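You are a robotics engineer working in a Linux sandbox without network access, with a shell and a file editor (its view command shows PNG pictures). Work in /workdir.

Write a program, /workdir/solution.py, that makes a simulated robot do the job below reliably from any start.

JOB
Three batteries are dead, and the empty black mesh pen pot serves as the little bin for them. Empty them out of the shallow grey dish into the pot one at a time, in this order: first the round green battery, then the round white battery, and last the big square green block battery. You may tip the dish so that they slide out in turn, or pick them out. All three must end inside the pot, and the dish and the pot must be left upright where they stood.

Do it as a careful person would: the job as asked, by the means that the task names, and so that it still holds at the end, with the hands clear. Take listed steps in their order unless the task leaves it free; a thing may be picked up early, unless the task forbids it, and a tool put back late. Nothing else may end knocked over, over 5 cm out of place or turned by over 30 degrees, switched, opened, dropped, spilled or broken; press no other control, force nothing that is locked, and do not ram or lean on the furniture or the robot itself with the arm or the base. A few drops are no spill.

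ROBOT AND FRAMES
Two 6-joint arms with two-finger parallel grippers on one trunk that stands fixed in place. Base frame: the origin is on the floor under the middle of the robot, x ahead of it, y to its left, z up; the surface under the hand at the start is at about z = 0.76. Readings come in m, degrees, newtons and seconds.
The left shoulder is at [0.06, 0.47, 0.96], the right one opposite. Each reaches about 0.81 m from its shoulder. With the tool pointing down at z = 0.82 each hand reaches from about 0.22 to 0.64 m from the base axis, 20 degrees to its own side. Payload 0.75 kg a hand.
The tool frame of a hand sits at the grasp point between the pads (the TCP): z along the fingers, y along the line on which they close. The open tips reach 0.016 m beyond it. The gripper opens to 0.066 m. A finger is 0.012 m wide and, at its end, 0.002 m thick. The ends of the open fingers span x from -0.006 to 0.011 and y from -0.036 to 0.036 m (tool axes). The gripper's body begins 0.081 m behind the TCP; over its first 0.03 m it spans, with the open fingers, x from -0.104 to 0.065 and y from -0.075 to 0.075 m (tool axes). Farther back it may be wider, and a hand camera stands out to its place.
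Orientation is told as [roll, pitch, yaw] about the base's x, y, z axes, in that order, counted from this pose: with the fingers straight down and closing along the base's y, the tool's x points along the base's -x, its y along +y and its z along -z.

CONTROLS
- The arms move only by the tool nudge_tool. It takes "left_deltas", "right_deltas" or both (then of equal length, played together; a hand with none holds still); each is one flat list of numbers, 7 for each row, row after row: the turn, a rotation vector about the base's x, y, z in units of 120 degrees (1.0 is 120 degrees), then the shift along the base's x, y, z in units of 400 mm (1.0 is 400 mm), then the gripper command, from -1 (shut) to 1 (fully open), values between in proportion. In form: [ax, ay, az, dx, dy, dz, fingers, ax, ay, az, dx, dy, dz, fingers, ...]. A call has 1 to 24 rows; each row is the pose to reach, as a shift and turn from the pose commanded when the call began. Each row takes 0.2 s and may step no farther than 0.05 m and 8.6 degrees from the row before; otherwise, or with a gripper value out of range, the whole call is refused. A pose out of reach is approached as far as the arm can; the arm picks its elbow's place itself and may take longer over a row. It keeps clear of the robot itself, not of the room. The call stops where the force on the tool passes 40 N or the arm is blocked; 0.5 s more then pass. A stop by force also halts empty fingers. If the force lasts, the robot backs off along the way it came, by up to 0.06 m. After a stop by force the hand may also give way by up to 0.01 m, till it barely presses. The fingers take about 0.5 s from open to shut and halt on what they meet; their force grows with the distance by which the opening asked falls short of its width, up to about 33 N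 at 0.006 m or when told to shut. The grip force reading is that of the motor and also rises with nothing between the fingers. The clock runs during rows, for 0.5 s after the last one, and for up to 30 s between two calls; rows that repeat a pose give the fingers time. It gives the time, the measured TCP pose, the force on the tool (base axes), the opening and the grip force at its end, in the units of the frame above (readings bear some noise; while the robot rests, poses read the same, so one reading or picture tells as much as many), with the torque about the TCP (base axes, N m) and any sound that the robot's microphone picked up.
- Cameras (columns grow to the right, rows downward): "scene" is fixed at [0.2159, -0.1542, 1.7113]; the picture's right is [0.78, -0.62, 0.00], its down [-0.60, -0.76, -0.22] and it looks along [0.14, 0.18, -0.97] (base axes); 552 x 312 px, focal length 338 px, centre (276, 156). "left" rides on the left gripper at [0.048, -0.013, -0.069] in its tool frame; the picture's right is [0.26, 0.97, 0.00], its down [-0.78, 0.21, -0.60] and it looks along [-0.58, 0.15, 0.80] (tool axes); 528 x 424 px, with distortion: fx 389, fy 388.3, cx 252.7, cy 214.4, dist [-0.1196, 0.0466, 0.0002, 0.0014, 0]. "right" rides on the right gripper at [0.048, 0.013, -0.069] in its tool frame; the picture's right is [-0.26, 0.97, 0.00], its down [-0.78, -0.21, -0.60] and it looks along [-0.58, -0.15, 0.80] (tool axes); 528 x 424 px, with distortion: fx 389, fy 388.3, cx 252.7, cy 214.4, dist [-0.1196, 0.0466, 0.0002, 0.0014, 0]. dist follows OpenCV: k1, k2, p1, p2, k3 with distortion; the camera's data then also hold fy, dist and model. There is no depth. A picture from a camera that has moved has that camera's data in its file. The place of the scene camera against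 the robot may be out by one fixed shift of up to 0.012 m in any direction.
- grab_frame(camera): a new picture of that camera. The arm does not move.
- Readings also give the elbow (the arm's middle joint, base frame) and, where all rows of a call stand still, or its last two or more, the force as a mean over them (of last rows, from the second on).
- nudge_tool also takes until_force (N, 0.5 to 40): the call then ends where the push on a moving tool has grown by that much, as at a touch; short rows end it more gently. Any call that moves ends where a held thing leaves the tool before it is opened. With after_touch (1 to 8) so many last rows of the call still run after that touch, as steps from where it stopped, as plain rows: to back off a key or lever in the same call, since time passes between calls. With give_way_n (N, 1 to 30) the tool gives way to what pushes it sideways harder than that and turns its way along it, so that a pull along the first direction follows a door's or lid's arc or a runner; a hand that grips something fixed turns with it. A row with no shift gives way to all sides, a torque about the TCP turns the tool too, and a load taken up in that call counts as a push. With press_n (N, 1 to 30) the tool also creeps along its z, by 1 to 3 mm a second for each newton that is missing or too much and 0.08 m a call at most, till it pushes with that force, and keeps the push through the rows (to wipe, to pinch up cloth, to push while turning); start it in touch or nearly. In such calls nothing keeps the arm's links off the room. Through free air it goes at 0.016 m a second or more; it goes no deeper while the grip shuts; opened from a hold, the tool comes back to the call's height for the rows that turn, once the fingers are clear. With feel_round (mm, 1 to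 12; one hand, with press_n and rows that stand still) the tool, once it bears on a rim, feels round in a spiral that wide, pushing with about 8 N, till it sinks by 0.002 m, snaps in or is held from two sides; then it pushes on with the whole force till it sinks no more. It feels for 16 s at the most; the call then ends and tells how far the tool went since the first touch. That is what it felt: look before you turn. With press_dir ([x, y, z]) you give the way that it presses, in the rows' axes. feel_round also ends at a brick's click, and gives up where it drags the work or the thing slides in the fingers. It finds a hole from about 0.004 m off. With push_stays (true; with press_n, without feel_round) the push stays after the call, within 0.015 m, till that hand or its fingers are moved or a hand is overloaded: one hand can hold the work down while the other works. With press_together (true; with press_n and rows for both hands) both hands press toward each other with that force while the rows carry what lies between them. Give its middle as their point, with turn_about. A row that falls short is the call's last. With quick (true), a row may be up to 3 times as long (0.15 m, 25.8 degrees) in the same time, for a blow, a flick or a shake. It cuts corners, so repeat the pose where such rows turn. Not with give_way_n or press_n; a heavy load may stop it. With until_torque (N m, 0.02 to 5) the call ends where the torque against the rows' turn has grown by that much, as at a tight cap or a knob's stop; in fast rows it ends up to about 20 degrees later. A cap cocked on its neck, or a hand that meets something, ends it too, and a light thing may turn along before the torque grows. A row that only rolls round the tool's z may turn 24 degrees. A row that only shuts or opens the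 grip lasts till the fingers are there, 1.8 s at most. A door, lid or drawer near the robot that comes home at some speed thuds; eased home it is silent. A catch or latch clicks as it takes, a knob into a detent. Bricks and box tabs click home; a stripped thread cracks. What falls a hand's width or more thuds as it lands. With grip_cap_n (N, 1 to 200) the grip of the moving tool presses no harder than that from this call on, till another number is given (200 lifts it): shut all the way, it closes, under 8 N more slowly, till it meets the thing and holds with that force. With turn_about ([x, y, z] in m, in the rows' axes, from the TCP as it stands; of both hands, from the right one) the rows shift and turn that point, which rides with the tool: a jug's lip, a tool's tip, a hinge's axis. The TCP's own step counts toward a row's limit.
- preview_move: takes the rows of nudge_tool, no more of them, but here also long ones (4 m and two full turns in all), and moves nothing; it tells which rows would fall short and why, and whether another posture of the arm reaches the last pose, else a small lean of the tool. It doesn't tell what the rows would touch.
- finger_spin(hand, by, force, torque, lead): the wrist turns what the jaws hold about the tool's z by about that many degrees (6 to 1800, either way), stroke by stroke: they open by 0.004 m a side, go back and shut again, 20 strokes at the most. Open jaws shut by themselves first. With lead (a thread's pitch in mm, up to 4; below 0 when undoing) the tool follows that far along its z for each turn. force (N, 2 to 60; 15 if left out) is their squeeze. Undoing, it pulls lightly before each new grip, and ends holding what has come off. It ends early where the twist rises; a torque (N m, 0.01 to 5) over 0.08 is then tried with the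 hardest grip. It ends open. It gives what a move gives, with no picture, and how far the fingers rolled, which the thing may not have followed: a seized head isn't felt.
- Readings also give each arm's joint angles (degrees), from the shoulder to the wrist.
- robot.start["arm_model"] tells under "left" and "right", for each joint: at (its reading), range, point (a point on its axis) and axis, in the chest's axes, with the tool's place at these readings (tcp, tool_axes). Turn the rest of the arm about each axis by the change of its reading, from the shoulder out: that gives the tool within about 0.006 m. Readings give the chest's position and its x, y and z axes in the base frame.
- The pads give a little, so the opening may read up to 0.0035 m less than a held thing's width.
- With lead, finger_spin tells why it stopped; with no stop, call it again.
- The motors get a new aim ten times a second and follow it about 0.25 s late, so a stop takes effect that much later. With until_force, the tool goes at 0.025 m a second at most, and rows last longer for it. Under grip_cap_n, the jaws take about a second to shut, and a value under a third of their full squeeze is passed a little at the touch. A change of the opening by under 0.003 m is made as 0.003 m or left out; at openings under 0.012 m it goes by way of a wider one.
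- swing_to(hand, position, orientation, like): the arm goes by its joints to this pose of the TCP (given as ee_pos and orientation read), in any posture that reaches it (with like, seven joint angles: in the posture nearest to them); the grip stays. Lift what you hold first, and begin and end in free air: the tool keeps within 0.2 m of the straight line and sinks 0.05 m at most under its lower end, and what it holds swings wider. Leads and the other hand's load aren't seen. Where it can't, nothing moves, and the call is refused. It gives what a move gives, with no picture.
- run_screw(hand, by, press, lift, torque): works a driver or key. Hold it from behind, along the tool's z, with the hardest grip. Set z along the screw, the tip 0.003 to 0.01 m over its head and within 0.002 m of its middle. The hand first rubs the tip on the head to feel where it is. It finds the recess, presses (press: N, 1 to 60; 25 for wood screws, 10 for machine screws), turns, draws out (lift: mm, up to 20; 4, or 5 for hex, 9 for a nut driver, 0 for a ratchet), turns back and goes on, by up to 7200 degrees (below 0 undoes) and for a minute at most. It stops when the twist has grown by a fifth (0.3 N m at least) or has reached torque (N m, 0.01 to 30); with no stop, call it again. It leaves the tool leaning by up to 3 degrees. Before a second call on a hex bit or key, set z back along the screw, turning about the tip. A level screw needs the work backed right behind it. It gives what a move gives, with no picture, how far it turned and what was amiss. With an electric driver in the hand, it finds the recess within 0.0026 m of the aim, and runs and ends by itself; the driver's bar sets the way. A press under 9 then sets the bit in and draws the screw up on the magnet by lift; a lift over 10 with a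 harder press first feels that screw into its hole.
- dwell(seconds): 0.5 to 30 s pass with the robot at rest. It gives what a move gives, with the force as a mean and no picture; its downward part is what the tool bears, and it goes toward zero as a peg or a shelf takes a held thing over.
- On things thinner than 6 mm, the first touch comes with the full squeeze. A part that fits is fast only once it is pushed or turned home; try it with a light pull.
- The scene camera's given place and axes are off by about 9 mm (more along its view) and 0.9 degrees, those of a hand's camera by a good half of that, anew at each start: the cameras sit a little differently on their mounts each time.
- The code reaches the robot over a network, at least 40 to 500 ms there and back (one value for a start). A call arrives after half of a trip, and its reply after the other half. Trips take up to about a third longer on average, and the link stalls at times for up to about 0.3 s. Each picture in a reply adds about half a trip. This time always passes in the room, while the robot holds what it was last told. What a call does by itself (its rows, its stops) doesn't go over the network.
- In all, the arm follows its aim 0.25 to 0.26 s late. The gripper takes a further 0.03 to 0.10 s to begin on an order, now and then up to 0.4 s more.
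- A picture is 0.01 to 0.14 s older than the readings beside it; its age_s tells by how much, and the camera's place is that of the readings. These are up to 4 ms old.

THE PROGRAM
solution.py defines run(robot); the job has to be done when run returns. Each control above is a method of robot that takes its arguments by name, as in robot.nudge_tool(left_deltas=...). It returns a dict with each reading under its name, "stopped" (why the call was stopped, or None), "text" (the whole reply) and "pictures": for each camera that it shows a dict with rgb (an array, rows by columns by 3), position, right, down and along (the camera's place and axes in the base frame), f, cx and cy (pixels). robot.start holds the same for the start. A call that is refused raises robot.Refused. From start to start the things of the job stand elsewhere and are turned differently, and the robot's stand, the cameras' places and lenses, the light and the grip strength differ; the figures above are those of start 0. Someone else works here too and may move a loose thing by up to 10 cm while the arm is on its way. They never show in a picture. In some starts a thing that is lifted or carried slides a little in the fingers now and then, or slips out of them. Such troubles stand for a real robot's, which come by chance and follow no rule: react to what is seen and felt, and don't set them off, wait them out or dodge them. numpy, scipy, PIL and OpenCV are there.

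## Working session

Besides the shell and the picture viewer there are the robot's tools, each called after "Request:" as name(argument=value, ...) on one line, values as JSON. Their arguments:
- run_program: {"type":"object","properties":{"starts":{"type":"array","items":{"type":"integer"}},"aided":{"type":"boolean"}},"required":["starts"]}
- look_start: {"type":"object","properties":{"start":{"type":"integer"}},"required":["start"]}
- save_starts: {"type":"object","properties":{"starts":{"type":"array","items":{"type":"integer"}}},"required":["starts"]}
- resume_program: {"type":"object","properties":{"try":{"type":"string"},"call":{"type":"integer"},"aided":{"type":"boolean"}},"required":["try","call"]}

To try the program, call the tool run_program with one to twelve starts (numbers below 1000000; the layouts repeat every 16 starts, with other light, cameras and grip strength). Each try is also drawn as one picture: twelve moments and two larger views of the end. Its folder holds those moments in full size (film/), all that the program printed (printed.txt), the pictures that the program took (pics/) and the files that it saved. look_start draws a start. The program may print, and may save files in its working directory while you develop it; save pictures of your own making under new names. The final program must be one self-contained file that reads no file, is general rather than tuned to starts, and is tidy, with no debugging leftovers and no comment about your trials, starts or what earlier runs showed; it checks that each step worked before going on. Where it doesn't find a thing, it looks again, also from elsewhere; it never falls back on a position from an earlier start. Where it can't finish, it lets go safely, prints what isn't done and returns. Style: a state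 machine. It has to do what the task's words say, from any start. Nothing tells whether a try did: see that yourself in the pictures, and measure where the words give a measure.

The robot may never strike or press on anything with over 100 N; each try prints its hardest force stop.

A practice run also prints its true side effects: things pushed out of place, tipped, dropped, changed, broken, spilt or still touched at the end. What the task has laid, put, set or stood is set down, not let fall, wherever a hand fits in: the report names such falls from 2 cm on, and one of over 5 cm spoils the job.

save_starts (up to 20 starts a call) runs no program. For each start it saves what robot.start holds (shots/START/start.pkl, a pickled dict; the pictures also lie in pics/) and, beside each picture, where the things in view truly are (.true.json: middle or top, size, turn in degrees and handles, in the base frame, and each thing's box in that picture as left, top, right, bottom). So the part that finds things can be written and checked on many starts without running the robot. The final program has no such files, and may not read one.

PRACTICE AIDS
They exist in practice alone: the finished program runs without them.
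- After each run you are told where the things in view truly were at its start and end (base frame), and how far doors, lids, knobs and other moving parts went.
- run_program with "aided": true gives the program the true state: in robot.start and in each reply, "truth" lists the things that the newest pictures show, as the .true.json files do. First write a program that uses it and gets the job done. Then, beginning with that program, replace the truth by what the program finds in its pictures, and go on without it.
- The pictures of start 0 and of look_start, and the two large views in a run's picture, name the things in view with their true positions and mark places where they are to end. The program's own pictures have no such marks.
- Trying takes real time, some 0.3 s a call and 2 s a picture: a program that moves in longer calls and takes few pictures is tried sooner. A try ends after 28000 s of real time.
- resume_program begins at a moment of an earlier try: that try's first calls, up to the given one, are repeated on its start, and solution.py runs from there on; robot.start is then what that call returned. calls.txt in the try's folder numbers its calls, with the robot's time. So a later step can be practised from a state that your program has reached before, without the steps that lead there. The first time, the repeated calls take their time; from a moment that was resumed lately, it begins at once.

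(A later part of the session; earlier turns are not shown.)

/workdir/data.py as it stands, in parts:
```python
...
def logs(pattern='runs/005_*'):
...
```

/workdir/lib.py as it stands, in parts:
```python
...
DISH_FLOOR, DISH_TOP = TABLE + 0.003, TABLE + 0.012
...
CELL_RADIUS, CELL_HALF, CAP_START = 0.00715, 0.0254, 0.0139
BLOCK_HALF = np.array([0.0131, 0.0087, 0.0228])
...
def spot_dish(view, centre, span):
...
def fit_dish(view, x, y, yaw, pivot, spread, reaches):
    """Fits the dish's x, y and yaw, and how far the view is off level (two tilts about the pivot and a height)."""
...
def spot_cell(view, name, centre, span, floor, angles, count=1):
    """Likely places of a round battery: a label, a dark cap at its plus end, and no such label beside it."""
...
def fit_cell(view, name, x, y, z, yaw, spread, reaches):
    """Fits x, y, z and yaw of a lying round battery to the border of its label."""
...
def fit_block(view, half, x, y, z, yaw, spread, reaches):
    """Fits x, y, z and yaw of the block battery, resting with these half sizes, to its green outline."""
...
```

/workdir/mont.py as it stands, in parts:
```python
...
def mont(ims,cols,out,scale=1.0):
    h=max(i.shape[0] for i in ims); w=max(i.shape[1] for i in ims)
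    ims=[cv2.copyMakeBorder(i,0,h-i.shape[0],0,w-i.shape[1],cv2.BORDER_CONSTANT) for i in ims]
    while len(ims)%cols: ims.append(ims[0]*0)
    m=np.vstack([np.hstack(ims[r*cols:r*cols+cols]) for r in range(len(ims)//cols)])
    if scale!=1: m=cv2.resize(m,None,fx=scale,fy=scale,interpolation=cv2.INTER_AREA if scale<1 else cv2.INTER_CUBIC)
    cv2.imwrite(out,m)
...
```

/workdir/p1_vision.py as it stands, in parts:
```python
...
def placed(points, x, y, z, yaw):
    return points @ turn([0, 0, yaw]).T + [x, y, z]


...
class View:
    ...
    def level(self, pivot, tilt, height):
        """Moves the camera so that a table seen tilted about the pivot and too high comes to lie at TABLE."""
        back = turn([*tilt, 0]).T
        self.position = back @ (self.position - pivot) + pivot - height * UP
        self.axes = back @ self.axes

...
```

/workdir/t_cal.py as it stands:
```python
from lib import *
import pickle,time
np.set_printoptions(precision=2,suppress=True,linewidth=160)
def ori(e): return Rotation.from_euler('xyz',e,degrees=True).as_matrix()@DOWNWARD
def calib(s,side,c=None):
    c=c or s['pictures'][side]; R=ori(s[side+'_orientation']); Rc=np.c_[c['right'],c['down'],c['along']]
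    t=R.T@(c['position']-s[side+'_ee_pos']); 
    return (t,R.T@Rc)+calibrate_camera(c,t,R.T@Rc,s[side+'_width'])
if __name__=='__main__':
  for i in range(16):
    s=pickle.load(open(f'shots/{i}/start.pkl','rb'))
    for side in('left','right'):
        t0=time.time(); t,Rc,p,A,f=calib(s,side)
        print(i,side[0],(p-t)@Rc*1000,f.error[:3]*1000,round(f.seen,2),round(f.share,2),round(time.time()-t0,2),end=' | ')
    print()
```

```bash
cd /workdir && cat p1_vision.py
```

```text
"""Moves three batteries from the dish into the pen pot, one at a time and in the order asked."""
from collections import namedtuple
from dataclasses import dataclass, field
from itertools import product

import cv2
import numpy as np
from scipy.spatial.transform import Rotation

TABLE = 0.76
DISH_OUTER, DISH_INNER = np.array([0.065, 0.045]), np.array([0.0624, 0.0424])
DISH_FLOOR, DISH_TOP = TABLE + 0.003, TABLE + 0.012
POT_RADIUS, POT_INNER, POT_TOP = 0.040, 0.036, TABLE + 0.098
CELL_RADIUS, CELL_HALF, CAP_START = 0.00715, 0.0254, 0.0139
BLOCK_HALF = np.array([0.0131, 0.0087, 0.0228])
TIP = np.array([0.0032, 0.0, 0.016])
UP = np.array([0.0, 0.0, 1.0])
DOWNWARD = np.diag([-1.0, 1.0, -1.0])


def turn(vector):
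    return Rotation.from_rotvec(vector, degrees=True).as_matrix()


def heading(angle):
    return np.array([np.cos(np.radians(angle)), np.sin(np.radians(angle))])


def corners(half):
    return np.array(list(product((-1, 1), repeat=len(half)))) * half


def ring(radius, z, count=48):
    return np.c_[radius * heading(np.arange(count) * 360 / count).T, np.full(count, z)]


def placed(points, x, y, z, yaw):
    return points @ turn([0, 0, yaw]).T + [x, y, z]


def finger_section(side, opening, back):
    """Corners of a finger's cross-section in the tool frame, `back` metres behind its tip."""
    xs = (0.0081 + 0.218 * back, -0.0017 - 0.326 * back)
    ys = (opening / 2 + 0.0825 * back, opening / 2 + 0.0021 + 0.389 * min(back, 0.066))
    return np.array([[x, side * y, TIP[2] - back] for x in xs for y in ys])


def finger_solids(opening):
    solids = []
    for side in (-1, 1):
        solids.append(np.vstack([finger_section(side, opening, back) for back in (0.0, 0.066)]))
        bulge = finger_section(side, opening, 0.058)
        solids.append(np.vstack([bulge, bulge + [0.016, 0.0, -0.008], bulge + [0.016, 0.0, -0.014]]))
    return solids


class View:
    """A picture, its camera's pose, and colour maps measured against the bare table."""

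    def __init__(self, picture, position=None, axes=None, hidden_by=()):
        self.focal = np.array([picture["f"], picture.get("fy", picture["f"])])
        self.centre = np.array([picture["cx"], picture["cy"]])
        self.dist = picture.get("dist", np.zeros(5))
        self.position = np.array(picture["position"]) if position is None else position
        self.axes = np.c_[picture["right"], picture["down"], picture["along"]] if axes is None else axes
        rgb = cv2.GaussianBlur(picture["rgb"].astype(np.float32), (0, 0), 0.7)
        self.free = np.ones(rgb.shape[:2], np.float32)
        for solid in hidden_by:
            self.hide(solid)
        grey = rgb.mean(2)
        plain = (np.ptp(rgb, axis=2) < 0.25 * grey) & (grey > 0.8 * np.percentile(grey, 95))
        white = np.median(rgb[plain], axis=0) if plain.any() else np.full(3, 160.0)
        red, green, blue = np.moveaxis(rgb / white.astype(np.float32), 2, 0)
        self.light = (red + green + blue) / 3
        self.green = (green - (red + blue) / 2) / (self.light + 0.08)
        self.blue = (blue - red) / (self.light + 0.08)

    def rays(self, points):
        local = (points - self.position) @ self.axes
        return local[..., :2] / np.maximum(local[..., 2:], 1e-3)

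    def pixels(self, rays):
        x, y = np.moveaxis(np.clip(rays, -1.5, 1.5), -1, 0)
        k1, k2, p1, p2, k3 = self.dist
        r = x * x + y * y
        scale = 1 + r * (k1 + r * (k2 + r * k3))
        bent = [x * scale + 2 * p1 * x * y + p2 * (r + 2 * x * x), y * scale + 2 * p2 * x * y + p1 * (r + 2 * y * y)]
        return np.stack(bent, -1) * self.focal + self.centre

    def project(self, points):
        return self.pixels(self.rays(points))

    def sample(self, image, pixels):
        grid = pixels.reshape(-1, pixels.shape[-2], 2).astype(np.float32)
        return cv2.remap(image, grid, None, cv2.INTER_LINEAR).reshape(pixels.shape[:-1])

    def outline(self, solid):
        """Indices of the corners of a convex solid that make up its silhouette, in order."""
        return cv2.convexHull(self.rays(solid).astype(np.float32), returnPoints=False)[:, 0]

    def silhouette(self, solid):
        loop = solid[self.outline(solid)]
        steps = np.linspace(0, 1, 24, endpoint=False)[:, None]
        border = loop[:, None] + steps * (np.roll(loop, -1, 0) - loop)[:, None]
        mask = np.zeros(self.free.shape, np.uint8)
        cv2.fillPoly(mask, [np.round(self.project(border.reshape(-1, 3))).astype(np.int32)], 1)
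        return mask

    def hide(self, solid):
        self.free[cv2.dilate(self.silhouette(solid), np.ones((7, 7), np.uint8)) > 0] = 0

    def level(self, pivot, tilt, height):
        """Moves the camera so that a table seen tilted about the pivot and too high comes to lie at TABLE."""
        back = turn([*tilt, 0]).T
        self.position = back @ (self.position - pivot) + pivot - height * UP
        self.axes = back @ self.axes

    def plan(self, centre, span, step, z):
        """The points of a square patch of the level plane at z, and their pixels."""
        line = np.arange(-span, span + step / 2, step)
        x, y = np.meshgrid(centre[0] + line, centre[1] + line)
        points = np.dstack([x, y, np.full_like(x, z)])
        return points, self.project(points)


Edge = namedtuple("Edge", "loop image contrast keep", defaults=(None,))
Fit = namedtuple("Fit", "values error seen share")


def edge_samples(view, edge, place, spacing=5.0):
    """Points along a closed loop, with their pixels and the outward normals there."""
    start, end = edge.loop, np.roll(edge.loop, -1, 0)
    a, b = view.project(place(start)), view.project(place(end))
    length = np.linalg.norm(b - a, axis=1) + 1e-9
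    total = np.r_[0, np.cumsum(length)]
    at = np.linspace(0, total[-1], int(np.clip(total[-1] / spacing, 24, 240)), endpoint=False) + 1e-6
    index = np.searchsorted(total, at) - 1
    points = start[index] + ((at - total[index]) / length[index])[:, None] * (end - start)[index]
    sense = np.sign(np.sum(a[:, 0] * b[:, 1] - a[:, 1] * b[:, 0]))
    normals = sense * ((b - a) / length[:, None])[index][:, ::-1] * [1, -1]
    keep = np.ones(len(points), bool) if edge.keep is None else edge.keep(points)
    return points[keep], view.project(place(points[keep])), normals[keep]


def fit_edges(view, edges, place, values, spread, reaches):
    """Adjusts `values` until the loops, put into the view by place(points, values), lie on the picture's edges.

    edges(values) lists the loops. An edge's image must fall outwards by at least its contrast a pixel.
    """
    prior, values, spread = np.array(values, float), np.array(values, float), np.array(spread, float)
    for reach in reaches:
        offsets = np.arange(-reach - 1, reach + 1.1, 0.5)
        points, normals, targets, seen, total = [], [], [], 0, 0
        for edge in edges(values):
            model, pixels, outward = edge_samples(view, edge, lambda p: place(p, values))
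            line = pixels[:, None] + offsets[:, None] * outward[:, None]
            free = view.sample(view.free, line) > 0.99
            fall = -np.gradient(view.sample(edge.image, line), 0.5, axis=1) / edge.contrast
            fall *= cv2.erode(free.astype(np.uint8), np.ones((1, 3), np.uint8))
            best = np.argmax(fall * (1 - 0.5 * (offsets / (reach + 1)) ** 2), axis=1)
            peak = fall[np.arange(len(best)), best]
            weight = np.clip(fall - 0.6 * peak[:, None], 1e-9, None) * (abs(offsets - offsets[best, None]) < 2.1)
            shift = (weight * offsets).sum(1) / weight.sum(1)
            visible = free[:, abs(offsets) < 2.1].all(1)
            found = visible & (peak > 1)
            points.append(model[found])
            normals.append(outward[found])
            targets.append((pixels + shift[:, None] * outward)[found])
            seen, total = seen + visible.sum(), total + len(model)
        points, normals, targets = np.vstack(points), np.vstack(normals), np.vstack(targets)
        if len(points) < 10:
            return Fit(prior, spread, seen / max(total, 1), 0.0)

        def misses(trial):
            return np.sum((view.project(place(points, trial)) - targets) * normals, axis=1)

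        miss = misses(values)
        slope = np.column_stack([(misses(values + 0.01 * step) - miss) / 0.01 for step in np.diag(spread)])
        change, lead = np.zeros(len(values)), (values - prior) / spread
        for width in np.geomspace(reach, max(0.6, reach / 6), 6):
            weight = 1 / (1 + ((miss + slope @ change) / width) ** 2) ** 2
            stiffness = slope.T @ (weight[:, None] * slope) + np.eye(len(values))
            change = -np.linalg.solve(stiffness, slope.T @ (weight * miss) + lead)
        values = values + change * spread
    error = np.sqrt(np.diag(np.linalg.inv(stiffness))) * spread
    return Fit(values, error, seen / total, np.sum(abs(misses(values)) < 1.2) / seen)


def calibrate_camera(picture, position, axes, opening):
    """The hand camera's true place and axes in the tool frame, from the outline of the open fingers."""
    view = View(picture, position, axes)
    darkness = -np.log(view.light + 0.05)
    edges = []
    for side in (-1, 1):
        wedge = np.vstack([finger_section(side, opening, back) for back in (0.0, 0.045)])
        edges.append(Edge(wedge[view.outline(wedge)], darkness, 0.06, lambda points: points[:, 2] > -0.02))
    samples = [edge_samples(view, edge, lambda points: points, 12.0) for edge in edges]
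    points, _, normals = (np.vstack(part) for part in zip(*samples))
    across, along = np.arange(-0.012, 0.0121, 0.0015), np.arange(-0.024, 0.0241, 0.003)
    shifts = np.array(list(product(across, across, along))) @ axes.T
    pixels = view.project(points - shifts[:, None])
    inside, outside = (view.sample(view.light, pixels + step * normals) for step in (-6, 6))
    counted = view.sample(view.free, pixels)
    start = shifts[np.argmax(np.sum(counted * (np.minimum(outside, 0.6) - 2 * inside), axis=1))]

    def place(points, values):
        return (points - position - values[:3]) @ turn(values[3:]) + position

    fit = fit_edges(view, lambda values: edges, place, np.r_[start, 0, 0, 0], [0.006] * 3 + [0.4] * 3, (10, 6, 3, 2))
    return position + fit.values[:3], turn(fit.values[3:]) @ axes, fit
```

```bash
cd /workdir && cat p2_find.py && cat probe4.py && cat data.py
```

```text
def ramp(values, low, high):
    return np.clip((values - low) / (high - low), 0, 1).astype(np.float32)


Patch = namedtuple("Patch", "image z covers weight")


def match(view, patches, centre, span, step, radius, angles, count=1):
    """The best places (score, x, y, yaw) for a pattern of level patches. What is hidden counts as half."""
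    line = np.arange(-round(radius / step), round(radius / step) + 1) * step
    u, v = np.meshgrid(line, line)
    layers = []
    for patch in patches:
        points, pixels = view.plan(centre, span + line[-1], step, patch.z)
        layers.append(view.sample((2 * patch.image - 1) * view.free, pixels))
    scores = []
    for angle in angles:
        c, s = heading(angle)
        kernels = [patch.covers(c * u + s * v, c * v - s * u).astype(np.float32) for patch in patches]
        scores.append(sum(patch.weight * cv2.filter2D(layer, -1, kernel / kernel.sum())
                          for patch, layer, kernel in zip(patches, layers, kernels)))
    inner = np.s_[len(line) // 2:-(len(line) // 2), len(line) // 2:-(len(line) // 2)]
    best = np.max(scores, 0)[inner] / sum(patch.weight for patch in patches)
    yaws, points = np.asarray(angles)[np.argmax(scores, 0)][inner], points[inner]
    found = []
    for _ in range(count):
        at = np.unravel_index(np.argmax(best), best.shape)
        found.append((float(best[at]), *points[at][:2], float(yaws[at])))
        best[np.linalg.norm(points - points[at], axis=2) < radius] = -1
    return found


def box(half_x, half_y, shift=0.0):
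    return lambda u, v: (abs(u - shift) <= half_x) & (abs(v) <= half_y)


def frame(half_x, half_y, width):
    return lambda u, v: box(half_x + width, half_y + width)(u, v) & ~box(half_x, half_y)(u, v)


def band(inner, outer):
    return lambda u, v: (np.hypot(u, v) >= inner) & (np.hypot(u, v) <= outer)


def spot_dish(view, centre, span):
    grey_blue = ramp(view.blue, 0.04, 0.1) * ramp(view.blue, 0.45, 0.3)
    dish = np.maximum(grey_blue * ramp(view.light, 0.2, 0.35) * ramp(view.light, 0.95, 0.8), ramp(view.green, 0.1, 0.3))
    bare = ramp(view.light, 0.55, 0.8) * ramp(abs(view.blue), 0.1, 0.05)
    patches = [Patch(dish, DISH_TOP, box(*DISH_OUTER), 1), Patch(dish, DISH_TOP, frame(*DISH_OUTER - 0.012, 0.012), 1),
               Patch(bare, DISH_TOP, frame(*DISH_OUTER + 0.002, 0.012), 1.5)]
    return match(view, patches, centre, span, 0.003, 0.1, np.arange(0, 180, 5))[0]


def spot_pot(view, centre, span, count=1):
    dark, bright = ramp(view.light, 0.65, 0.4), ramp(view.light, 0.35, 0.65)
    patches = [Patch(dark, TABLE, band(0, 0.032), 1), Patch(dark, POT_TOP, band(0.0355, 0.0395), 1.5),
               Patch(bright, TABLE, band(0.043, 0.055), 1), Patch(bright, POT_TOP, band(0.042, 0.05), 1.5)]
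    return match(view, patches, centre, span, 0.002, 0.056, [0], count)


def fit_dish(view, x, y, yaw, pivot, spread, reaches):
    """Fits the dish's x, y and yaw, and how far the view is off level (two tilts about the pivot and a height)."""
    def place(points, values):
        level = placed(points, values[0], values[1], values[5], values[2])
        return (level - pivot) @ turn([values[3], values[4], 0]).T + pivot

    mouth = np.c_[corners(DISH_INNER), np.full(4, DISH_TOP)]
    shell = np.vstack([np.c_[corners(DISH_OUTER), np.full(4, z)] for z in (TABLE, DISH_TOP)])
    shade, tint = -view.light, np.minimum(view.blue, 0.16)

    def edges(values):
        return [Edge(mouth[[0, 1, 3, 2]], shade, 0.025), Edge(shell[view.outline(place(shell, values))], tint, 0.015)]

    return fit_edges(view, edges, place, [x, y, yaw, 0, 0, 0], spread, reaches)


def fit_pot(view, x, y, top, spread, reaches):
    """Fits the middle of the pot's rim."""
    def place(points, values):
        return points + values

    rim = np.vstack([ring(POT_RADIUS, 0.0), ring(POT_RADIUS, -0.003)])
    shade = -view.light

    def edges(values):
        return [Edge(rim[view.outline(rim + values)], shade, 0.05)]

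    return fit_edges(view, edges, place, [x, y, top], spread, reaches)


def label_map(view, name):
    """How much each pixel looks like the label of this battery, from 0 to 1."""
    if name == "white":
        return ramp(view.light, 0.55, 0.8) * ramp(abs(view.blue + 0.04), 0.12, 0.06) * ramp(view.green, 0.15, 0.08)
    hue = view.blue / np.maximum(view.green, 0.1)
    return ramp(view.green, 0.12, 0.3) * (ramp(hue, 0.2, 0.45) if name == "green" else ramp(hue, 0.45, 0.2))


def without_print(view, image, place):
    """Fills in the gaps that lettering leaves in a map, at the scale of things near this place."""
    size = 0.0016 * view.focal[0] / np.linalg.norm(view.position - [*place[:2], TABLE])
    return cv2.morphologyEx(image, cv2.MORPH_CLOSE, cv2.getStructuringElement(cv2.MORPH_ELLIPSE, (2 * round(size) + 1,) * 2))


def spot_cell(view, name, centre, span, floor, angles, count=1):
    """Likely places of a round battery: a label, a dark cap at its plus end, and no such label beside it."""
    z, half, middle = floor + 1.3 * CELL_RADIUS, (CELL_HALF + CAP_START) / 2, (CAP_START - CELL_HALF) / 2
    label = without_print(view, label_map(view, name), centre)
    dark = without_print(view, ramp(view.light, 0.5, 0.33) * ramp(view.green, 0.3, 0.15), centre)
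    patches = [Patch(label, z, box(half, 0.006, middle), 2), Patch(dark, z, box(0.005, 0.006, CAP_START + 0.006), 1),
               Patch(1 - label, z, frame(CELL_HALF, CELL_RADIUS + 0.001, 0.003), 1)]
    return match(view, patches, centre, span, 0.0012, 0.032, angles, count)


def fit_cell(view, name, x, y, z, yaw, spread, reaches):
    """Fits x, y, z and yaw of a lying round battery to the border of its label."""
    def place(points, values):
        return placed(points, *values)

    image = without_print(view, np.minimum(view.green, 0.45) if name == "green" else view.light - 2 * view.blue, (x, y))

    def edges(values):
        eye = (view.position - values[:3]) @ turn([0, 0, values[3]])
        arc = CELL_RADIUS * heading(np.degrees(np.arctan2(eye[2], eye[1])) + np.linspace(-87, 87, 13)).T
        ends = [np.c_[np.full(13, -CELL_HALF), arc], np.c_[np.full(13, CAP_START), arc[::-1]]]
        return [Edge(np.vstack(ends), image, 0.03)]

    return fit_edges(view, edges, place, [x, y, z, yaw], spread, reaches)


def rounded_box(half, radius=0.0015):
    return np.vstack([corners(half - radius + radius * np.eye(3)[axis]) for axis in range(3)])


def fit_block(view, half, x, y, z, yaw, spread, reaches):
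    """Fits x, y, z and yaw of the block battery, resting with these half sizes, to its green outline."""
    def place(points, values):
        return placed(points, *values)

    solid, image = rounded_box(half), without_print(view, np.minimum(view.green, 0.5), (x, y))

    def edges(values):
        return [Edge(solid[view.outline(place(solid, values))], image, 0.03)]

    return fit_edges(view, edges, place, [x, y, z, yaw], spread, reaches)
import numpy as np, pickle, time
from scipy.spatial.transform import Rotation as Rot
np.set_printoptions(precision=4,suppress=True,linewidth=160)
R0=np.diag([-1.,1,-1])
LOG=[]
def ori(e): return Rot.from_euler('xyz',e,degrees=True).as_matrix()@R0
def rot(v): return Rot.from_rotvec(v,degrees=True).as_matrix()
def frame(q): return rot([q[4],-q[3],0])@rot([0,0,q[5]])@R0
class Arm:
    def __init__(s,robot,side):
        s.r=robot; s.side=side; s.last=robot.start; e=robot.start[side+'_orientation']
        s.q=np.r_[robot.start[side+'_ee_pos'],-e[1],e[0],e[2]]; s.g=1.0
        s.sh=np.array([0.06,0.47 if side=='left' else -0.47,0.96])
    def go(s,q,w=None,n=1,tag='',hold=0,**kw):
        q=np.array(q,float); g=s.g if w is None else w/0.033-1; s.g=g
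        d=q-s.q; n=int(max(n,np.ceil(np.linalg.norm(d[:3])/0.035),np.ceil(np.linalg.norm(d[3:])/8)))
        path=[s.q+d*k/n for k in range(1,n+1)]+[q]*hold
        while path:
            part,path=path[:24],path[24:]
            rows=[float(v) for p in part for v in (*Rot.from_matrix(frame(p)@frame(s.q).T).as_rotvec(degrees=True)/120,*(p[:3]-s.q[:3])/0.4,g)]
            r=s.r.nudge_tool(**{s.side+'_deltas':rows},**kw); s.q=part[-1]; s.last=r
            if r['stopped']: break
        e=Rot.from_matrix(ori(r[s.side+'_orientation'])@frame(q).T).as_rotvec(degrees=True)
        s.err=np.array(r[s.side+'_ee_pos'])-q[:3]
        extra={k:v for k,v in r.items() if not k.startswith(('left','right','chest')) and k not in('text','truth','pictures','clock','stopped')}
        (print if r['stopped'] or extra or tag in('shut',) else lambda *a:0)(tag,np.round(q,3),'err',np.round(s.err*1000,1),np.round(e,1),'F',r[s.side+'_wrist_force'],'w',r[s.side+'_width'],r[s.side+'_gripper_force'],r['stopped'],r['clock'],extra)
        LOG.append((tag,r)); return r
    def lean(s,p,u,least=0):
        for a in range(least,60):
            z=np.r_[u*np.sin(np.radians(a)),-np.cos(np.radians(a))]
            if np.linalg.norm(p-0.2*z-s.sh)<0.58: break
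        return a
def unit(a): return np.array([np.cos(np.radians(a)),np.sin(np.radians(a))])
def run(robot):
    T={t['name']:t for t in robot.start['truth']}
    L=Arm(robot,'left'); Rr=Arm(robot,'right')
    LOG.append(('start',robot.start))
    held=[None]
    def pic(c,tag):
        r=robot.grab_frame(camera=c); LOG.append(('pic_'+tag,r))
        for t in r['truth']:
            if t['name'] in T and (t['name']!=held[0] ) and np.linalg.norm(np.array(t['centre'])-T[t['name']]['centre'])>0.008: print('  moved',tag,t['name'][:11],T[t['name']]['centre'],t['centre'],t.get('yaw'),t.get('tilt'))
            T[t['name']]=t
    def az(p): return np.degrees(np.arctan2(p[1]-0.47,p[0]-0.06))
    try:
        Rr.go([0.25,-0.38,1.08,0,0,0],tag='park'); pic('scene','scene')
        for name in ('green rechargeable battery','white rechargeable battery','block battery'):
            held[0]=None; d=np.array(T['battery dish']['centre']); p=np.r_[d[0]-0.05,d[1],0.91]
            L.go(np.r_[p[:2],0.95,0,0,0],0.066,tag='survey'); L.go(np.r_[p,0,0,0],tag='survey',hold=1); pic('left','survey')
            t=T[name]; c=np.array(t['centre']); block=name.startswith('block')
            if block:
                yaw=min((t['yaw']+90*k for k in range(-4,5)),key=lambda y:abs(y-az(c))); tip=np.r_[c[:2],c[2]-0.003]; w=0.046
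            else:
                yaw=(t['yaw']+90+90)%180-90; tip=np.r_[c[:2],c[2]-0.007]; w=0.026
            a=L.lean(tip,unit(yaw)); o=np.r_[a*unit(yaw),yaw]; z=frame(np.r_[0,0,0,o])[:,2]; p=tip-0.016*z
            L.go(np.r_[p-0.10*z,o],w,tag='pre')
            L.go(np.r_[p-0.075*z,o],w,tag='pre',hold=1); pic('left','pre1')
            L.go(np.r_[p-0.035*z-L.err,o],w,n=2,tag='pre',hold=1); pic('left','pre2')
            L.go(np.r_[p-L.err,o],w,n=3,tag='down',hold=1); pic('left','down')
            L.go(L.q,0,tag='shut'); held[0]=name
            L.go(np.r_[p[:2],0.94,o],tag='lift'); pic('left','lift')
            def plan():
                pot=np.array(T['pen pot']['centre']); A=az(pot); u=unit(A); p=np.r_[pot[:2]-0.005*u,0.862]
                a=L.lean(p+[0,0,0.04],u,20); o=np.r_[a*u,A+165]
                return p,o,frame(np.r_[0,0,0,o])[:,2]
            p,o,z=plan()
            L.go(np.r_[p-0.15*z+[0,0,0.02],o],tag='carry')
            L.go(np.r_[p-0.11*z,o],n=2,tag='carry',hold=1); pic('left','pot1')
            p,o,z=plan()
            L.go(np.r_[p-0.05*z+[0,0,0.015]-L.err,o],n=2,tag='pot',hold=1); pic('left','pot2')
            p,o,z=plan()
            L.go(np.r_[p+[0,0,0.035]-L.err,o],n=2,tag='above')
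            L.go(np.r_[p-L.err,o],n=3,tag='in',hold=1); pic('left','pot3')
            L.go(L.q,0.034 if block else 0.024,tag='open',hold=2)
            L.go(np.r_[p+[0,0,0.07],o],tag='out'); L.go(np.r_[p+[0,0,0.13]-0.02*z,o],0.066); pic('left','check')
        L.go([0.3,0.3,1.05,0,0,0]); pic('scene','end')
    finally:
        pickle.dump(LOG,open('log.pkl','wb'))
from lib import *
from t_cal import calib, ori
import pickle,glob
def logs(pattern='runs/005_*'):
    for d in sorted(glob.glob(pattern)):
        L=pickle.load(open(d+'/log.pkl','rb')); s=L[0][1]; cal={k:calib(s,k)[2:4] for k in('left','right')}
        T={t['name'].split()[0]:t for t in s['truth']}; last=s
        for tag,r in L[1:]:
            if not tag.startswith('pic_'): last=r; continue
            T={**T,**{(t['name'].split()[0] if t['name']!='battery charger' else 'charger'):t for t in r['truth']}}
            cam,c=list(r['pictures'].items())[0]
            if cam=='scene': yield d,tag[4:],(lambda c=c:View(c)),T,None,c; continue
            p=np.array(last[cam+'_ee_pos']); R=ori(last[cam+'_orientation']); w=last[cam+'_width']
            def mk(c=c,p=p,R=R,w=w,cal=cal[cam]): return View(c,p+R@cal[0],R@cal[1],[x@R.T+p for x in finger_solids(w)])
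            yield d,tag[4:],mk,T,(p,R,w),c
```

```bash
cd /workdir && cat t_cal.py t_pot.py t_bat.py t_dish.py mont.py; ls runs; nproc; free -g; python3 -c "
import pickle
s=pickle.load(open('shots/0/start.pkl','rb'))
print(s.keys()); print(s['arm_model']); 
import json
print(json.dumps(json.load(open('shots/0/pics/000_scene.true.json')))[:2500])
"
```

```text
from lib import *
import pickle,time
np.set_printoptions(precision=2,suppress=True,linewidth=160)
def ori(e): return Rotation.from_euler('xyz',e,degrees=True).as_matrix()@DOWNWARD
def calib(s,side,c=None):
    c=c or s['pictures'][side]; R=ori(s[side+'_orientation']); Rc=np.c_[c['right'],c['down'],c['along']]
    t=R.T@(c['position']-s[side+'_ee_pos']); 
    return (t,R.T@Rc)+calibrate_camera(c,t,R.T@Rc,s[side+'_width'])
if __name__=='__main__':
  for i in range(16):
    s=pickle.load(open(f'shots/{i}/start.pkl','rb'))
    for side in('left','right'):
        t0=time.time(); t,Rc,p,A,f=calib(s,side)
        print(i,side[0],(p-t)@Rc*1000,f.error[:3]*1000,round(f.seen,2),round(f.share,2),round(time.time()-t0,2),end=' | ')
    print()
from data import *
from mont import mont
ims=[]
for d,tag,mk,T,pose,c in logs():
    if tag not in('scene','end','pot1'): continue
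    v=mk(); P=np.array(T['pen']['centre'])
    s,x,y,_=spot_pot(v,[0.45,0],0.35)[0] if pose is None else spot_pot(v,P,0.12)[0]
    bad=np.hypot(x-P[0],y-P[1])>0.03
    if bad or (tag=='pot1' and len(ims)%4==3):
        im=c['rgb'][...,::-1].copy()
        for z in(TABLE,POT_TOP): cv2.polylines(im,[v.project(ring(.04,z)+[x,y,0]).round().astype(np.int32)],True,(0,0,255))
        cv2.putText(im,f'{d[-3:]} {tag} {s:.2f}',(5,20),0,.6,(0,255,255),2); ims.append(im[:312,:528])
mont(ims[:12],4,'viz/a.png',0.85)
from data import *
import lib
np.set_printoptions(precision=1,suppress=True,linewidth=160)
k=np.array([1000,1000,1000,1]); R={}
for d,tag,mk,T,pose,c in logs():
    if tag=='scene': n=-1
    if tag not in('survey','pre1','pre2','down'): continue
    v=mk(); D=T['battery']
    if tag=='survey':
        n+=1
        sc,x,y,yaw=spot_dish(v,D['centre'],0.1); f=fit_dish(v,x,y,yaw,pose[0],[.006,.006,4,3,3,.006],(12,8,4,3,2)); val=f.values
        dy=(val[2]-D['yaw']+90)%180-90
        R.setdefault('dish',[]).append([*(val[:2]-D['centre'][:2])*1000,dy,*val[3:5],val[5]*1000,f.share*100,sc*100])
    v.level(pose[0],val[3:5],val[5])
    for name in ('green','white','block')[n:] if tag=='survey' else [('green','white','block')[n]]:
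        t=T[name]; exp=placed(np.array(t['centre'])-D['centre'],*val[:2],D['centre'][2],dy)
        if name=='block':
            g=fit_block(v,BLOCK_HALF,*exp[:2],DISH_FLOOR+BLOCK_HALF[2],t['yaw']+dy,[.005,.005,.0005,8],(12,8,4,3,2)); s=0
            g2=fit_block(v,BLOCK_HALF,*g.values,[.005,.005,.01,8],(4,3,2))
            e=(g.values[3]-t['yaw']-dy+90)%180-90
        else:
            s,x,y,yaw=spot_cell(v,name,exp,0.06,DISH_FLOOR)[0]
            g=fit_cell(v,name,x,y,DISH_FLOOR+CELL_RADIUS,yaw,[.003,.003,.0005,6],(8,4,3,2))
            g2=fit_cell(v,name,*g.values,[.005,.005,.01,8],(4,3,2))
            e=(g.values[3]-t['yaw']-dy-90+90)%180-90
        R.setdefault(name+' '+tag,[]).append([*(g.values[:2]-exp[:2])*1000,e,(g2.values[2]-g.values[2])*1000,g.share*100,g.seen*100,s*100])
for n in sorted(R): a=np.array(R[n]); print(n.ljust(14),'mean',a.mean(0),'sd',a.std(0),'min',a.min(0)[-3:])
from data import *
import time
np.set_printoptions(precision=1,suppress=True,linewidth=160)
for d,tag,mk,T,pose,c in logs():
    if d[-3:] not in('101','103','106','110'): continue
    if tag=='pre1' and nshow>1 : continue
    if tag in('survey','pre1','pre2','down'):
        if tag=='survey': nshow=globals().get('nshow',0)%3+1
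        if nshow>1: continue
        v=mk(); D=T['battery']; t0=time.time()
        if tag=='survey':
            sc,x,y,yaw=spot_dish(v,D['centre'],0.1); f=fit_dish(v,x,y,yaw,pose[0],[.006,.006,4,3,3,.006],(12,8,4,3,2))
        else:
            f=fit_dish(v,*f.values[:3],pose[0],[.006,.006,4,3,3,.006],(14,12,8,4,3,2))
        k=np.array([1000,1000,1,1,1,1000])
        print(d[-3:],tag,round(sc,2),(f.values-np.r_[D['centre'][:2],D['yaw']%180,0,0,0])*k,f.error*k,round(f.seen,2),round(f.share,2),round(pose[0][2],4))
import cv2, numpy as np,glob,sys
def mont(ims,cols,out,scale=1.0):
    h=max(i.shape[0] for i in ims); w=max(i.shape[1] for i in ims)
    ims=[cv2.copyMakeBorder(i,0,h-i.shape[0],0,w-i.shape[1],cv2.BORDER_CONSTANT) for i in ims]
    while len(ims)%cols: ims.append(ims[0]*0)
    m=np.vstack([np.hstack(ims[r*cols:r*cols+cols]) for r in range(len(ims)//cols)])
    if scale!=1: m=cv2.resize(m,None,fx=scale,fy=scale,interpolation=cv2.INTER_AREA if scale<1 else cv2.INTER_CUBIC)
    cv2.imwrite(out,m)
if __name__=='__main__':
    cols=int(sys.argv[1]); scale=float(sys.argv[2]); ims=[]
    for f in sys.argv[3:]:
        i=cv2.imread(f); cv2.putText(i,f.split('/')[-1][:-4],(4,i.shape[0]-8),0,0.7,(0,255,255),2); ims.append(i)
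    mont(ims,cols,'viz/a.png',scale)
002_start0
003_start0
004_start0
004_start2
005_start101
005_start102
005_start103
005_start104
005_start105
005_start106
005_start107
005_start110
2
               total        used        free      shared  buff/cache   available
Mem:               3           0           3           0           0           3
Swap:              0           0           0
dict_keys(['stopped', 'text', 'clock', 'left_ee_pos', 'left_orientation', 'left_wrist_force', 'left_wrist_torque', 'left_width', 'left_gripper_force', 'left_joint angles', 'left_elbow', 'right_ee_pos', 'right_orientation', 'right_wrist_force', 'right_wrist_torque', 'right_width', 'right_gripper_force', 'right_joint angles', 'right_elbow', 'chest position', 'chest axes', 'pictures', 'arm_model'])
{'left': {'at': [49.85, 5.73, 0.0, 71.67, -0.06, 103.16, 49.76], 'range': [[-175.0, 175.0], [-104.0, 70.0], [0.0, 0.0], [2.0, 178.0], [-175.0, 175.0], [-105.0, 126.0], [-175.0, 175.0]], 'point': [[0.06, 0.47, -0.048], [0.06, 0.47, 0.0], [0.06, 0.47, 0.0], [0.1175, 0.4018, 0.2926], [0.2434, 0.2526, 0.3362], [0.3063, 0.178, 0.358], [0.3057, 0.1789, 0.2532]], 'axis': [[0.0, 0.0, -1.0], [0.7643, 0.6448, 0.0], [0.0, 0.0, 0.0], [0.7643, 0.6448, 0.0], [-0.6293, 0.7459, -0.2181], [0.7642, 0.645, 0.0011], [0.0055, -0.0081, 1.0]], 'slides': [False, False, False, False, False, False, False], 'tcp': [0.3053, 0.1797, 0.1582], 'tool_axes': [[-1.0, 0.0005, 0.0047], [0.0005, 1.0, 0.0081], [-0.0047, 0.0081, -1.0]]}, 'right': {'at': [61.98, 29.14, 0.0, 43.79, 0.05, 107.81, 61.84], 'range': [[-175.0, 175.0], [-104.0, 70.0], [0.0, 0.0], [2.0, 178.0], [-175.0, 175.0], [-105.0, 126.0], [-175.0, 175.0]], 'point': [[0.06, -0.47, -0.0481], [0.06, -0.47, 0.0], [0.06, -0.47, 0.0], [0.1531, -0.2951, 0.233], [0.2429, -0.1263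, 0.2917], [0.2878, -0.0419, 0.321], [0.2871, -0.0431, 0.2163]], 'axis': [[0.0, 0.0, 1.0], [-0.8828, 0.4698, 0.0], [0.0, 0.0, 0.0], [-0.8828, 0.4698, 0.0], [0.4491, 0.8439, 0.2934], [-0.8829, 0.4696, 0.0008], [-0.0068, -0.0111, -0.9999]], 'slides': [False, False, False, False, False, False, False], 'tcp': [0.2865, -0.0442, 0.1213], 'tool_axes': [[-1.0, -0.0019, 0.006], [-0.002, 0.9999, -0.0111], [-0.006, -0.0111, -0.9999]]}}
{"time_s": 0.0, "things": [{"name": "green rechargeable battery", "centre": [0.469, 0.19, 0.77], "size": [0.014, 0.05, 0.014], "yaw": -90.0, "tilt": 0, "foot_top_z": [0.763, 0.777], "box": [270, 79, 286, 93]}, {"name": "pen pot", "centre": [0.386, -0.158, 0.809], "size": [0.08, 0.08, 0.098], "yaw": -106.0, "tilt": 0, "foot_top_z": [0.76, 0.858], "box": [316, 175, 353, 210]}, {"name": "white rechargeable battery", "centre": [0.469, 0.153, 0.77], "size": [0.014, 0.05, 0.014], "yaw": -90.0, "tilt": 0, "foot_top_z": [0.763, 0.777], "box": [278, 88, 293, 102]}, {"name": "block battery", "centre": [0.47, 0.112, 0.787], "size": [0.026, 0.018, 0.048], "yaw": -90.0, "tilt": 0, "foot_top_z": [0.763, 0.811], "box": [289, 96, 299, 111]}, {"name": "battery dish", "centre": [0.47, 0.15, 0.766], "size": [0.13, 0.09, 0.012], "yaw": -90.0, "tilt": 0, "foot_top_z": [0.76, 0.772], "box": [261, 71, 310, 114]}, {"name": "marker pen", "centre": [0.565, -0.05, 0.769], "size": [0.135, 0.02, 0.018], "yaw": -82.0, "tilt": 0, "foot_top_z": [0.76, 0.778], "box": [341, 114, 374, 144]}, {"name": "usb stick", "centre": [0.57, 0.11, 0.764], "size": [0.058, 0.018, 0.009], "yaw": -70.0, "tilt": 0, "foot_top_z": [0.76, 0.769], "box": [311, 80, 329, 94]}]}
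```

View /workdir/start0/pics/000_scene.png

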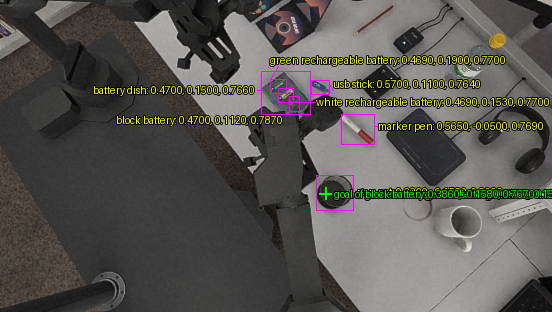

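```bash
cd /workdir && python3 - <<'E'
import json,glob,pickle,numpy as np
for i in range(16):
    T={}
    for f in glob.glob(f'shots/{i}/pics/*.true.json'):
        for t in json.load(open(f))['things']: T[t['name']]=t
    s=pickle.load(open(f'shots/{i}/start.pkl','rb'))
    g=lambda n:(T[n]['centre'][:2]+[T[n]['yaw']]) if n in T else None
    c=s['pictures']['scene']
    print(i,'dish',g('battery dish'),'pot',g('pen pot'),'blk',g('block battery'),'L',np.round(s['left_ee_pos'],2),'R',np.round(s['right_ee_pos'],2),'cam',np.round(c['position'],2),round(c['f']))
E
python3 - <<'E'
import sys; sys.path.insert(0,'/workdir')
import os; os.chdir('/workdir')
from data import *
from mont import mont
ims=[]
for d,tag,mk,T,pose,c in logs('runs/005_start10[136]'):
    if tag in('pot1','pot2','pot3','check') and len([1 for i in ims])<100:
        im=c['rgb'][...,::-1].copy(); cv2.putText(im,f'{d[-3:]} {tag}',(5,20),0,.6,(0,255,255),2); ims.append(im)
ims=ims[0:4]+ims[16:20]+ims[32:36]
mont(ims,4,'viz/a.png',0.7)
E
```

```text
0 dish [0.47, 0.15, -90.0] pot [0.386, -0.158, -106.0] blk [0.47, 0.112, -90.0] L [0.31 0.18 1.12] R [ 0.29 -0.04  1.08] cam [ 0.22 -0.15  1.71] 338
1 dish [0.42, 0.099, -90.0] pot [0.389, -0.049, 108.0] blk [0.412, 0.047, 177.0] L [0.41 0.29 1.04] R [ 0.29 -0.05  1.04] cam [0.39 0.12 1.68] 429
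2 dish [0.47, 0.05, -90.0] pot [0.357, -0.097, 138.0] blk [0.488, -0.001, 171.0] L [0.27 0.12 1.09] R [ 0.26 -0.12  1.08] cam [ 0.51 -0.21  1.64] 429
3 dish [0.47, 0.05, -90.0] pot [0.404, -0.116, -134.0] blk [0.484, 0.009, -153.0] L [0.26 0.12 1.08] R [ 0.26 -0.12  1.1 ] cam [0.3  0.03 1.69] 429
4 dish [0.47, 0.05, -90.0] pot [0.357, -0.103, 119.0] blk [0.484, 0.012, 39.0] L [0.36 0.21 1.04] R [ 0.26 -0.12  1.1 ] cam [0.7  0.09 1.96] 429
5 dish [0.47, 0.15, -90.0] pot [0.369, -0.118, 152.0] blk [0.482, 0.102, -90.0] L [0.3 0.2 1.1] R [ 0.34 -0.11  1.04] cam [0.57 0.12 1.67] 332
6 dish [0.42, 0.1, -90.0] pot [0.326, -0.145, -171.0] blk [0.446, 0.07, -149.0] L [0.31 0.17 1.11] R [ 0.35 -0.08  1.04] cam [ 0.11 -0.08  1.69] 365
7 dish [0.42, 0.1, -90.0] pot [0.356, -0.197, -97.0] blk [0.42, 0.062, -90.0] L [0.3  0.19 1.09] R [ 0.26 -0.12  1.08] cam [0.47 0.13 1.67] 333
8 dish [0.42, 0.1, -90.0] pot [0.365, -0.136, -144.0] blk [0.399, 0.059, -37.0] L [0.35 0.23 1.04] R [ 0.34 -0.09  1.04] cam [ 0.4  -0.15  1.67] 429
9 dish [0.47, 0.05, -90.0] pot [0.358, -0.114, -45.0] blk [0.47, 0.012, -90.0] L [0.31 0.17 1.1 ] R [ 0.32 -0.16  1.09] cam [ 0.39 -0.06  1.69] 429
10 dish [0.42, 0.1, -90.0] pot [0.38, -0.157, 78.0] blk [0.397, 0.053, -146.0] L [0.32 0.15 1.04] R [ 0.34 -0.1   1.04] cam [ 0.36 -0.12  2.05] 429
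11 dish [0.42, 0.099, -90.0] pot [0.339, -0.191, 86.0] blk [0.451, 0.052, 88.0] L [0.31 0.16 1.04] R [ 0.33 -0.13  1.04] cam [ 0.03 -0.17  1.66] 394
12 dish [0.47, 0.1, -90.0] pot [0.368, -0.082, 150.0] blk [0.497, 0.063, 16.0] L [0.36 0.21 1.04] R [ 0.28 -0.09  1.09] cam [0.38 0.03 1.7 ] 358
13 dish [0.42, 0.1, -90.0] pot [0.366, -0.135, 179.0] blk [0.445, 0.059, -120.0] L [0.31 0.17 1.09] R [ 0.33 -0.12  1.04] cam [0.67 0.1  1.97] 429
14 dish [0.47, 0.05, -90.0] pot [0.478, -0.099, -75.0] blk [0.486, 0.015, 141.0] L [0.26 0.12 1.07] R [ 0.34 -0.1   1.04] cam [ 0.49 -0.08  1.65] 429
15 dish [0.47, 0.05, -90.0] pot [0.445, -0.095, -88.0] blk [0.49, 0.01, 69.0] L [0.37 0.2  1.04] R [ 0.33 -0.14  1.04] cam [0.43 0.13 1.66] 429
```

View /workdir/viz/a.png

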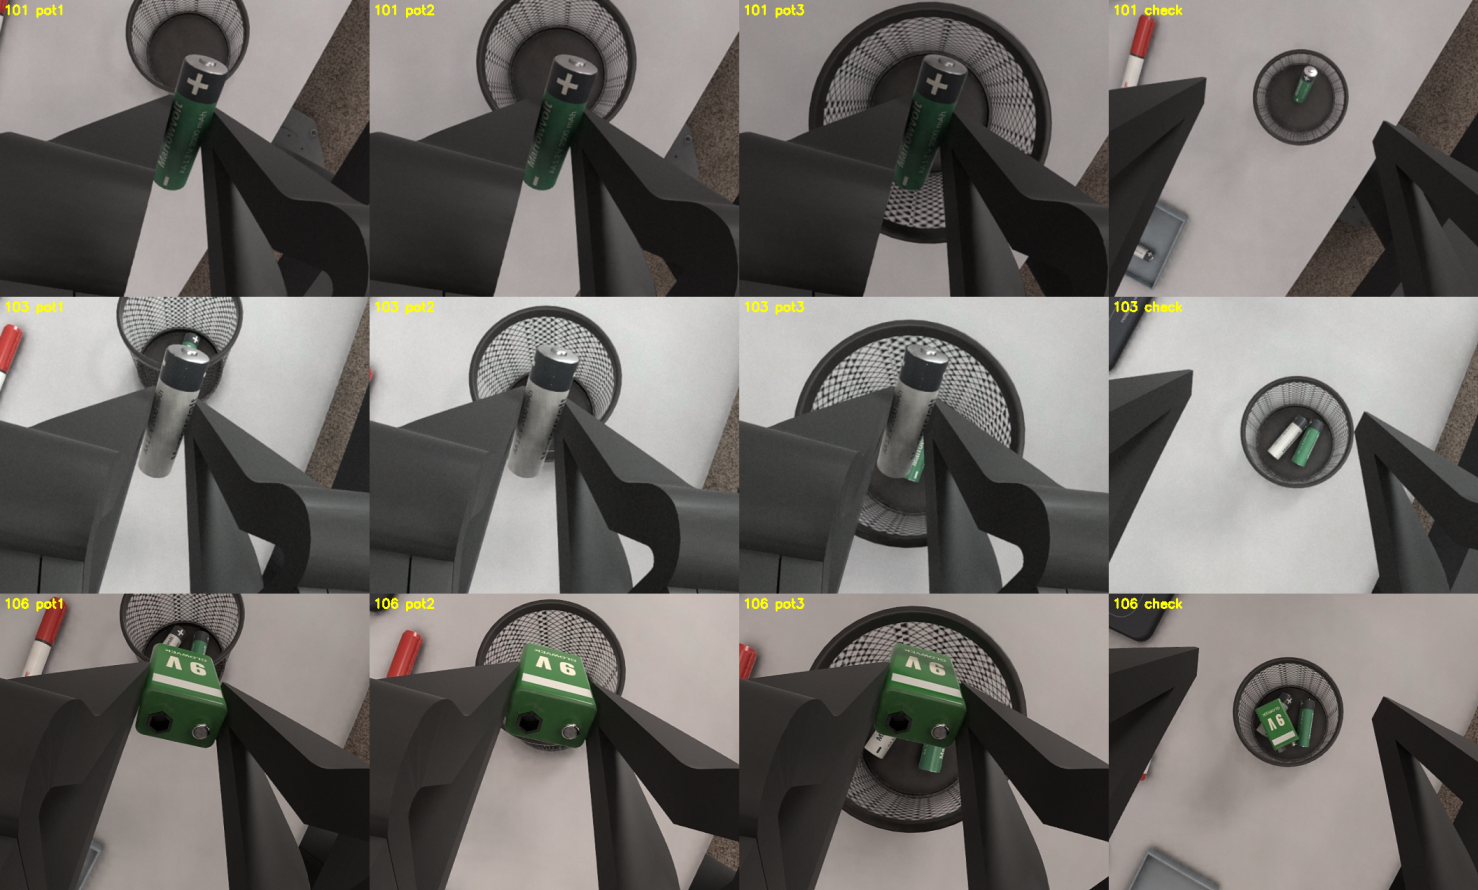

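```bash
cd /workdir && cat > t_z.py <<'E'
from data import *
np.set_printoptions(precision=1,suppress=True,linewidth=160)
R={}
for d,tag,mk,T,pose,c in logs():
    if tag=='scene': n=-1
    if tag not in('survey','pre1','pre2','down'): continue
    v=mk(); D=T['battery']
    if tag=='survey':
        n+=1
        sc,x,y,yaw=spot_dish(v,D['centre'],0.1); f=fit_dish(v,x,y,yaw,pose[0],[.006,.006,4,3,3,.006],(12,8,4,3,2)); val=f.values
        dy=(val[2]-D['yaw']+90)%180-90
    v.level(pose[0],val[3:5],val[5])
    name=('green','white','block')[n]
    t=T[name]
    if tag=='survey':
        exp=placed(np.array(t['centre'])-D['centre'],*val[:2],D['centre'][2],dy); last=None
    if name=='block':
        st=last if last is not None else [*exp[:2],DISH_FLOOR+BLOCK_HALF[2],t['yaw']+dy]
        g=fit_block(v,BLOCK_HALF,*st,[.005,.005,.0002,8],(12,8,4,3,2))
        g2=fit_block(v,BLOCK_HALF,*g.values,[.005,.005,.01,8],(4,3,2))
    else:
        if last is None: s,x,y,yaw=spot_cell(v,name,exp,0.06,DISH_FLOOR,np.arange(0,360,10))[0]; st=[x,y,DISH_FLOOR+CELL_RADIUS,yaw]
        else: st=last
        g=fit_cell(v,name,*st,[.003,.003,.0002,6],(14,8,4,3,2))
        g2=fit_cell(v,name,*g.values,[.005,.005,.01,8],(4,3,2))
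    dl=np.zeros(2) if last is None else (g.values[:2]-last[:2])*1000
    last=g.values.copy(); last[2]=st[2]
    R.setdefault(name+' '+tag,[]).append([*dl,(g2.values[2]-st[2])*1000,g2.error[2]*1000,(pose[0][2]-val[5]-0.016-DISH_FLOOR)*1000,g2.share*100,g2.seen*100])
for n in sorted(R):
    a=np.array(R[n]); print(n.ljust(14),'mean',a.mean(0),'sd',a.std(0),'min',a.min(0)[-2:], 'dz',a[:,2])
for n in R:
    if 'down' in n: print(n,np.array(R[n])[:,4])
E
python3 t_z.py
```

```text
block down     mean [ 0.2  0.   0.3  0.2 21.8 68.4 98.2] sd [0.3 0.5 0.7 0.1 2.1 6.5 3.4] min [55.6 89.6] dz [-0.2  0.4 -1.   1.7  0.2  0.3  0.6  0.7]
block pre1     mean [ -0.1   1.2   0.2   0.9  96.4  82.5 100. ] sd [ 1.2  1.7  1.4  0.1  9.7 11.   0. ] min [ 59.3 100. ] dz [ 0.8  0.6  0.1  2.6 -2.   0.1 -1.7  0.9]
block pre2     mean [  0.3   0.1  -0.    0.5  55.5  76.8 100. ] sd [0.4 0.3 0.9 0.1 2.1 8.2 0. ] min [ 59.4 100. ] dz [-0.  -0.2 -0.5  1.4 -1.7  0.3 -0.5  1.2]
block survey   mean [  0.    0.   -0.2   1.8 129.2  89.5  74.4] sd [ 0.   0.   2.7  0.3  9.9  7.9 17.2] min [72.7 51.2] dz [-1.6 -1.4 -0.8  6.2 -1.3 -0.  -3.7  1. ]
green down     mean [ 0.3  0.3 -0.4  0.4  2.  73.9 86.3] sd [ 0.3  1.7  0.5  0.1  1.  13.4 10.9] min [50.6 67.1] dz [-1.  -0.9 -0.9 -0.2 -0.1  0.4 -0.3 -0.2]
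green pre1     mean [-0.4  0.6 -0.2  1.  80.9 97.  98.2] sd [1.8 1.6 0.7 0.1 1.4 1.5 2.7] min [93.9 92. ] dz [-0.5  0.1 -0.9 -0.   1.3 -0.7 -1.   0. ]
green pre2     mean [ 0.1  0.3 -0.2  0.5 36.1 94.8 94.7] sd [0.2 0.2 0.6 0.1 1.7 4.7 9.2] min [83.6 76.7] dz [-1.2  0.4 -0.8  0.1  0.9 -0.1 -0.5 -0.3]
green survey   mean [  0.    0.    0.1   2.5 137.4  93.2 100. ] sd [0.  0.  0.7 0.2 2.4 2.1 0. ] min [ 90.6 100. ] dz [ 0.6  0.5 -0.1  1.1  0.6 -0.4 -1.3 -0.5]
white down     mean [ 0.3 -0.1  0.7  0.3  2.2 77.7 89.7] sd [ 0.4  0.4  0.2  0.2  0.6 25.2 12.6] min [15.4 62. ] dz [0.3 0.7 0.7 0.6 1.1 0.6 0.8 0.4]
white pre1     mean [ 0.2  0.7  0.4  0.9 80.8 96.8 98. ] sd [0.9 1.5 0.6 0.1 0.8 3.5 2.7] min [90.6 93.8] dz [-0.1 -0.   0.8  0.3  1.8  0.2 -0.4  0.3]
white pre2     mean [ 0.1  0.2  0.4  0.5 35.7 96.7 92.6] sd [0.3 0.3 0.6 0.1 2.  2.4 9.9] min [91.3 75. ] dz [ 0.2  0.5  0.4  0.6  1.7  0.2 -0.2 -0.4]
white survey   mean [  0.    0.    0.2   2.1 129.9  97.8 100. ] sd [0.  0.  0.9 0.1 7.8 1.9 0. ] min [ 94.1 100. ] dz [-0.5 -0.3  0.4  1.5  1.1  0.2  0.4 -1.4]
green down [1.1 1.1 0.5 2.1 3.6 3.  2.9 1.5]
white down [1.4 1.7 1.7 2.  3.  3.1 2.6 1.8]
block down [21.  20.4 20.2 22.2 22.4 24.7 24.9 18.4]
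```

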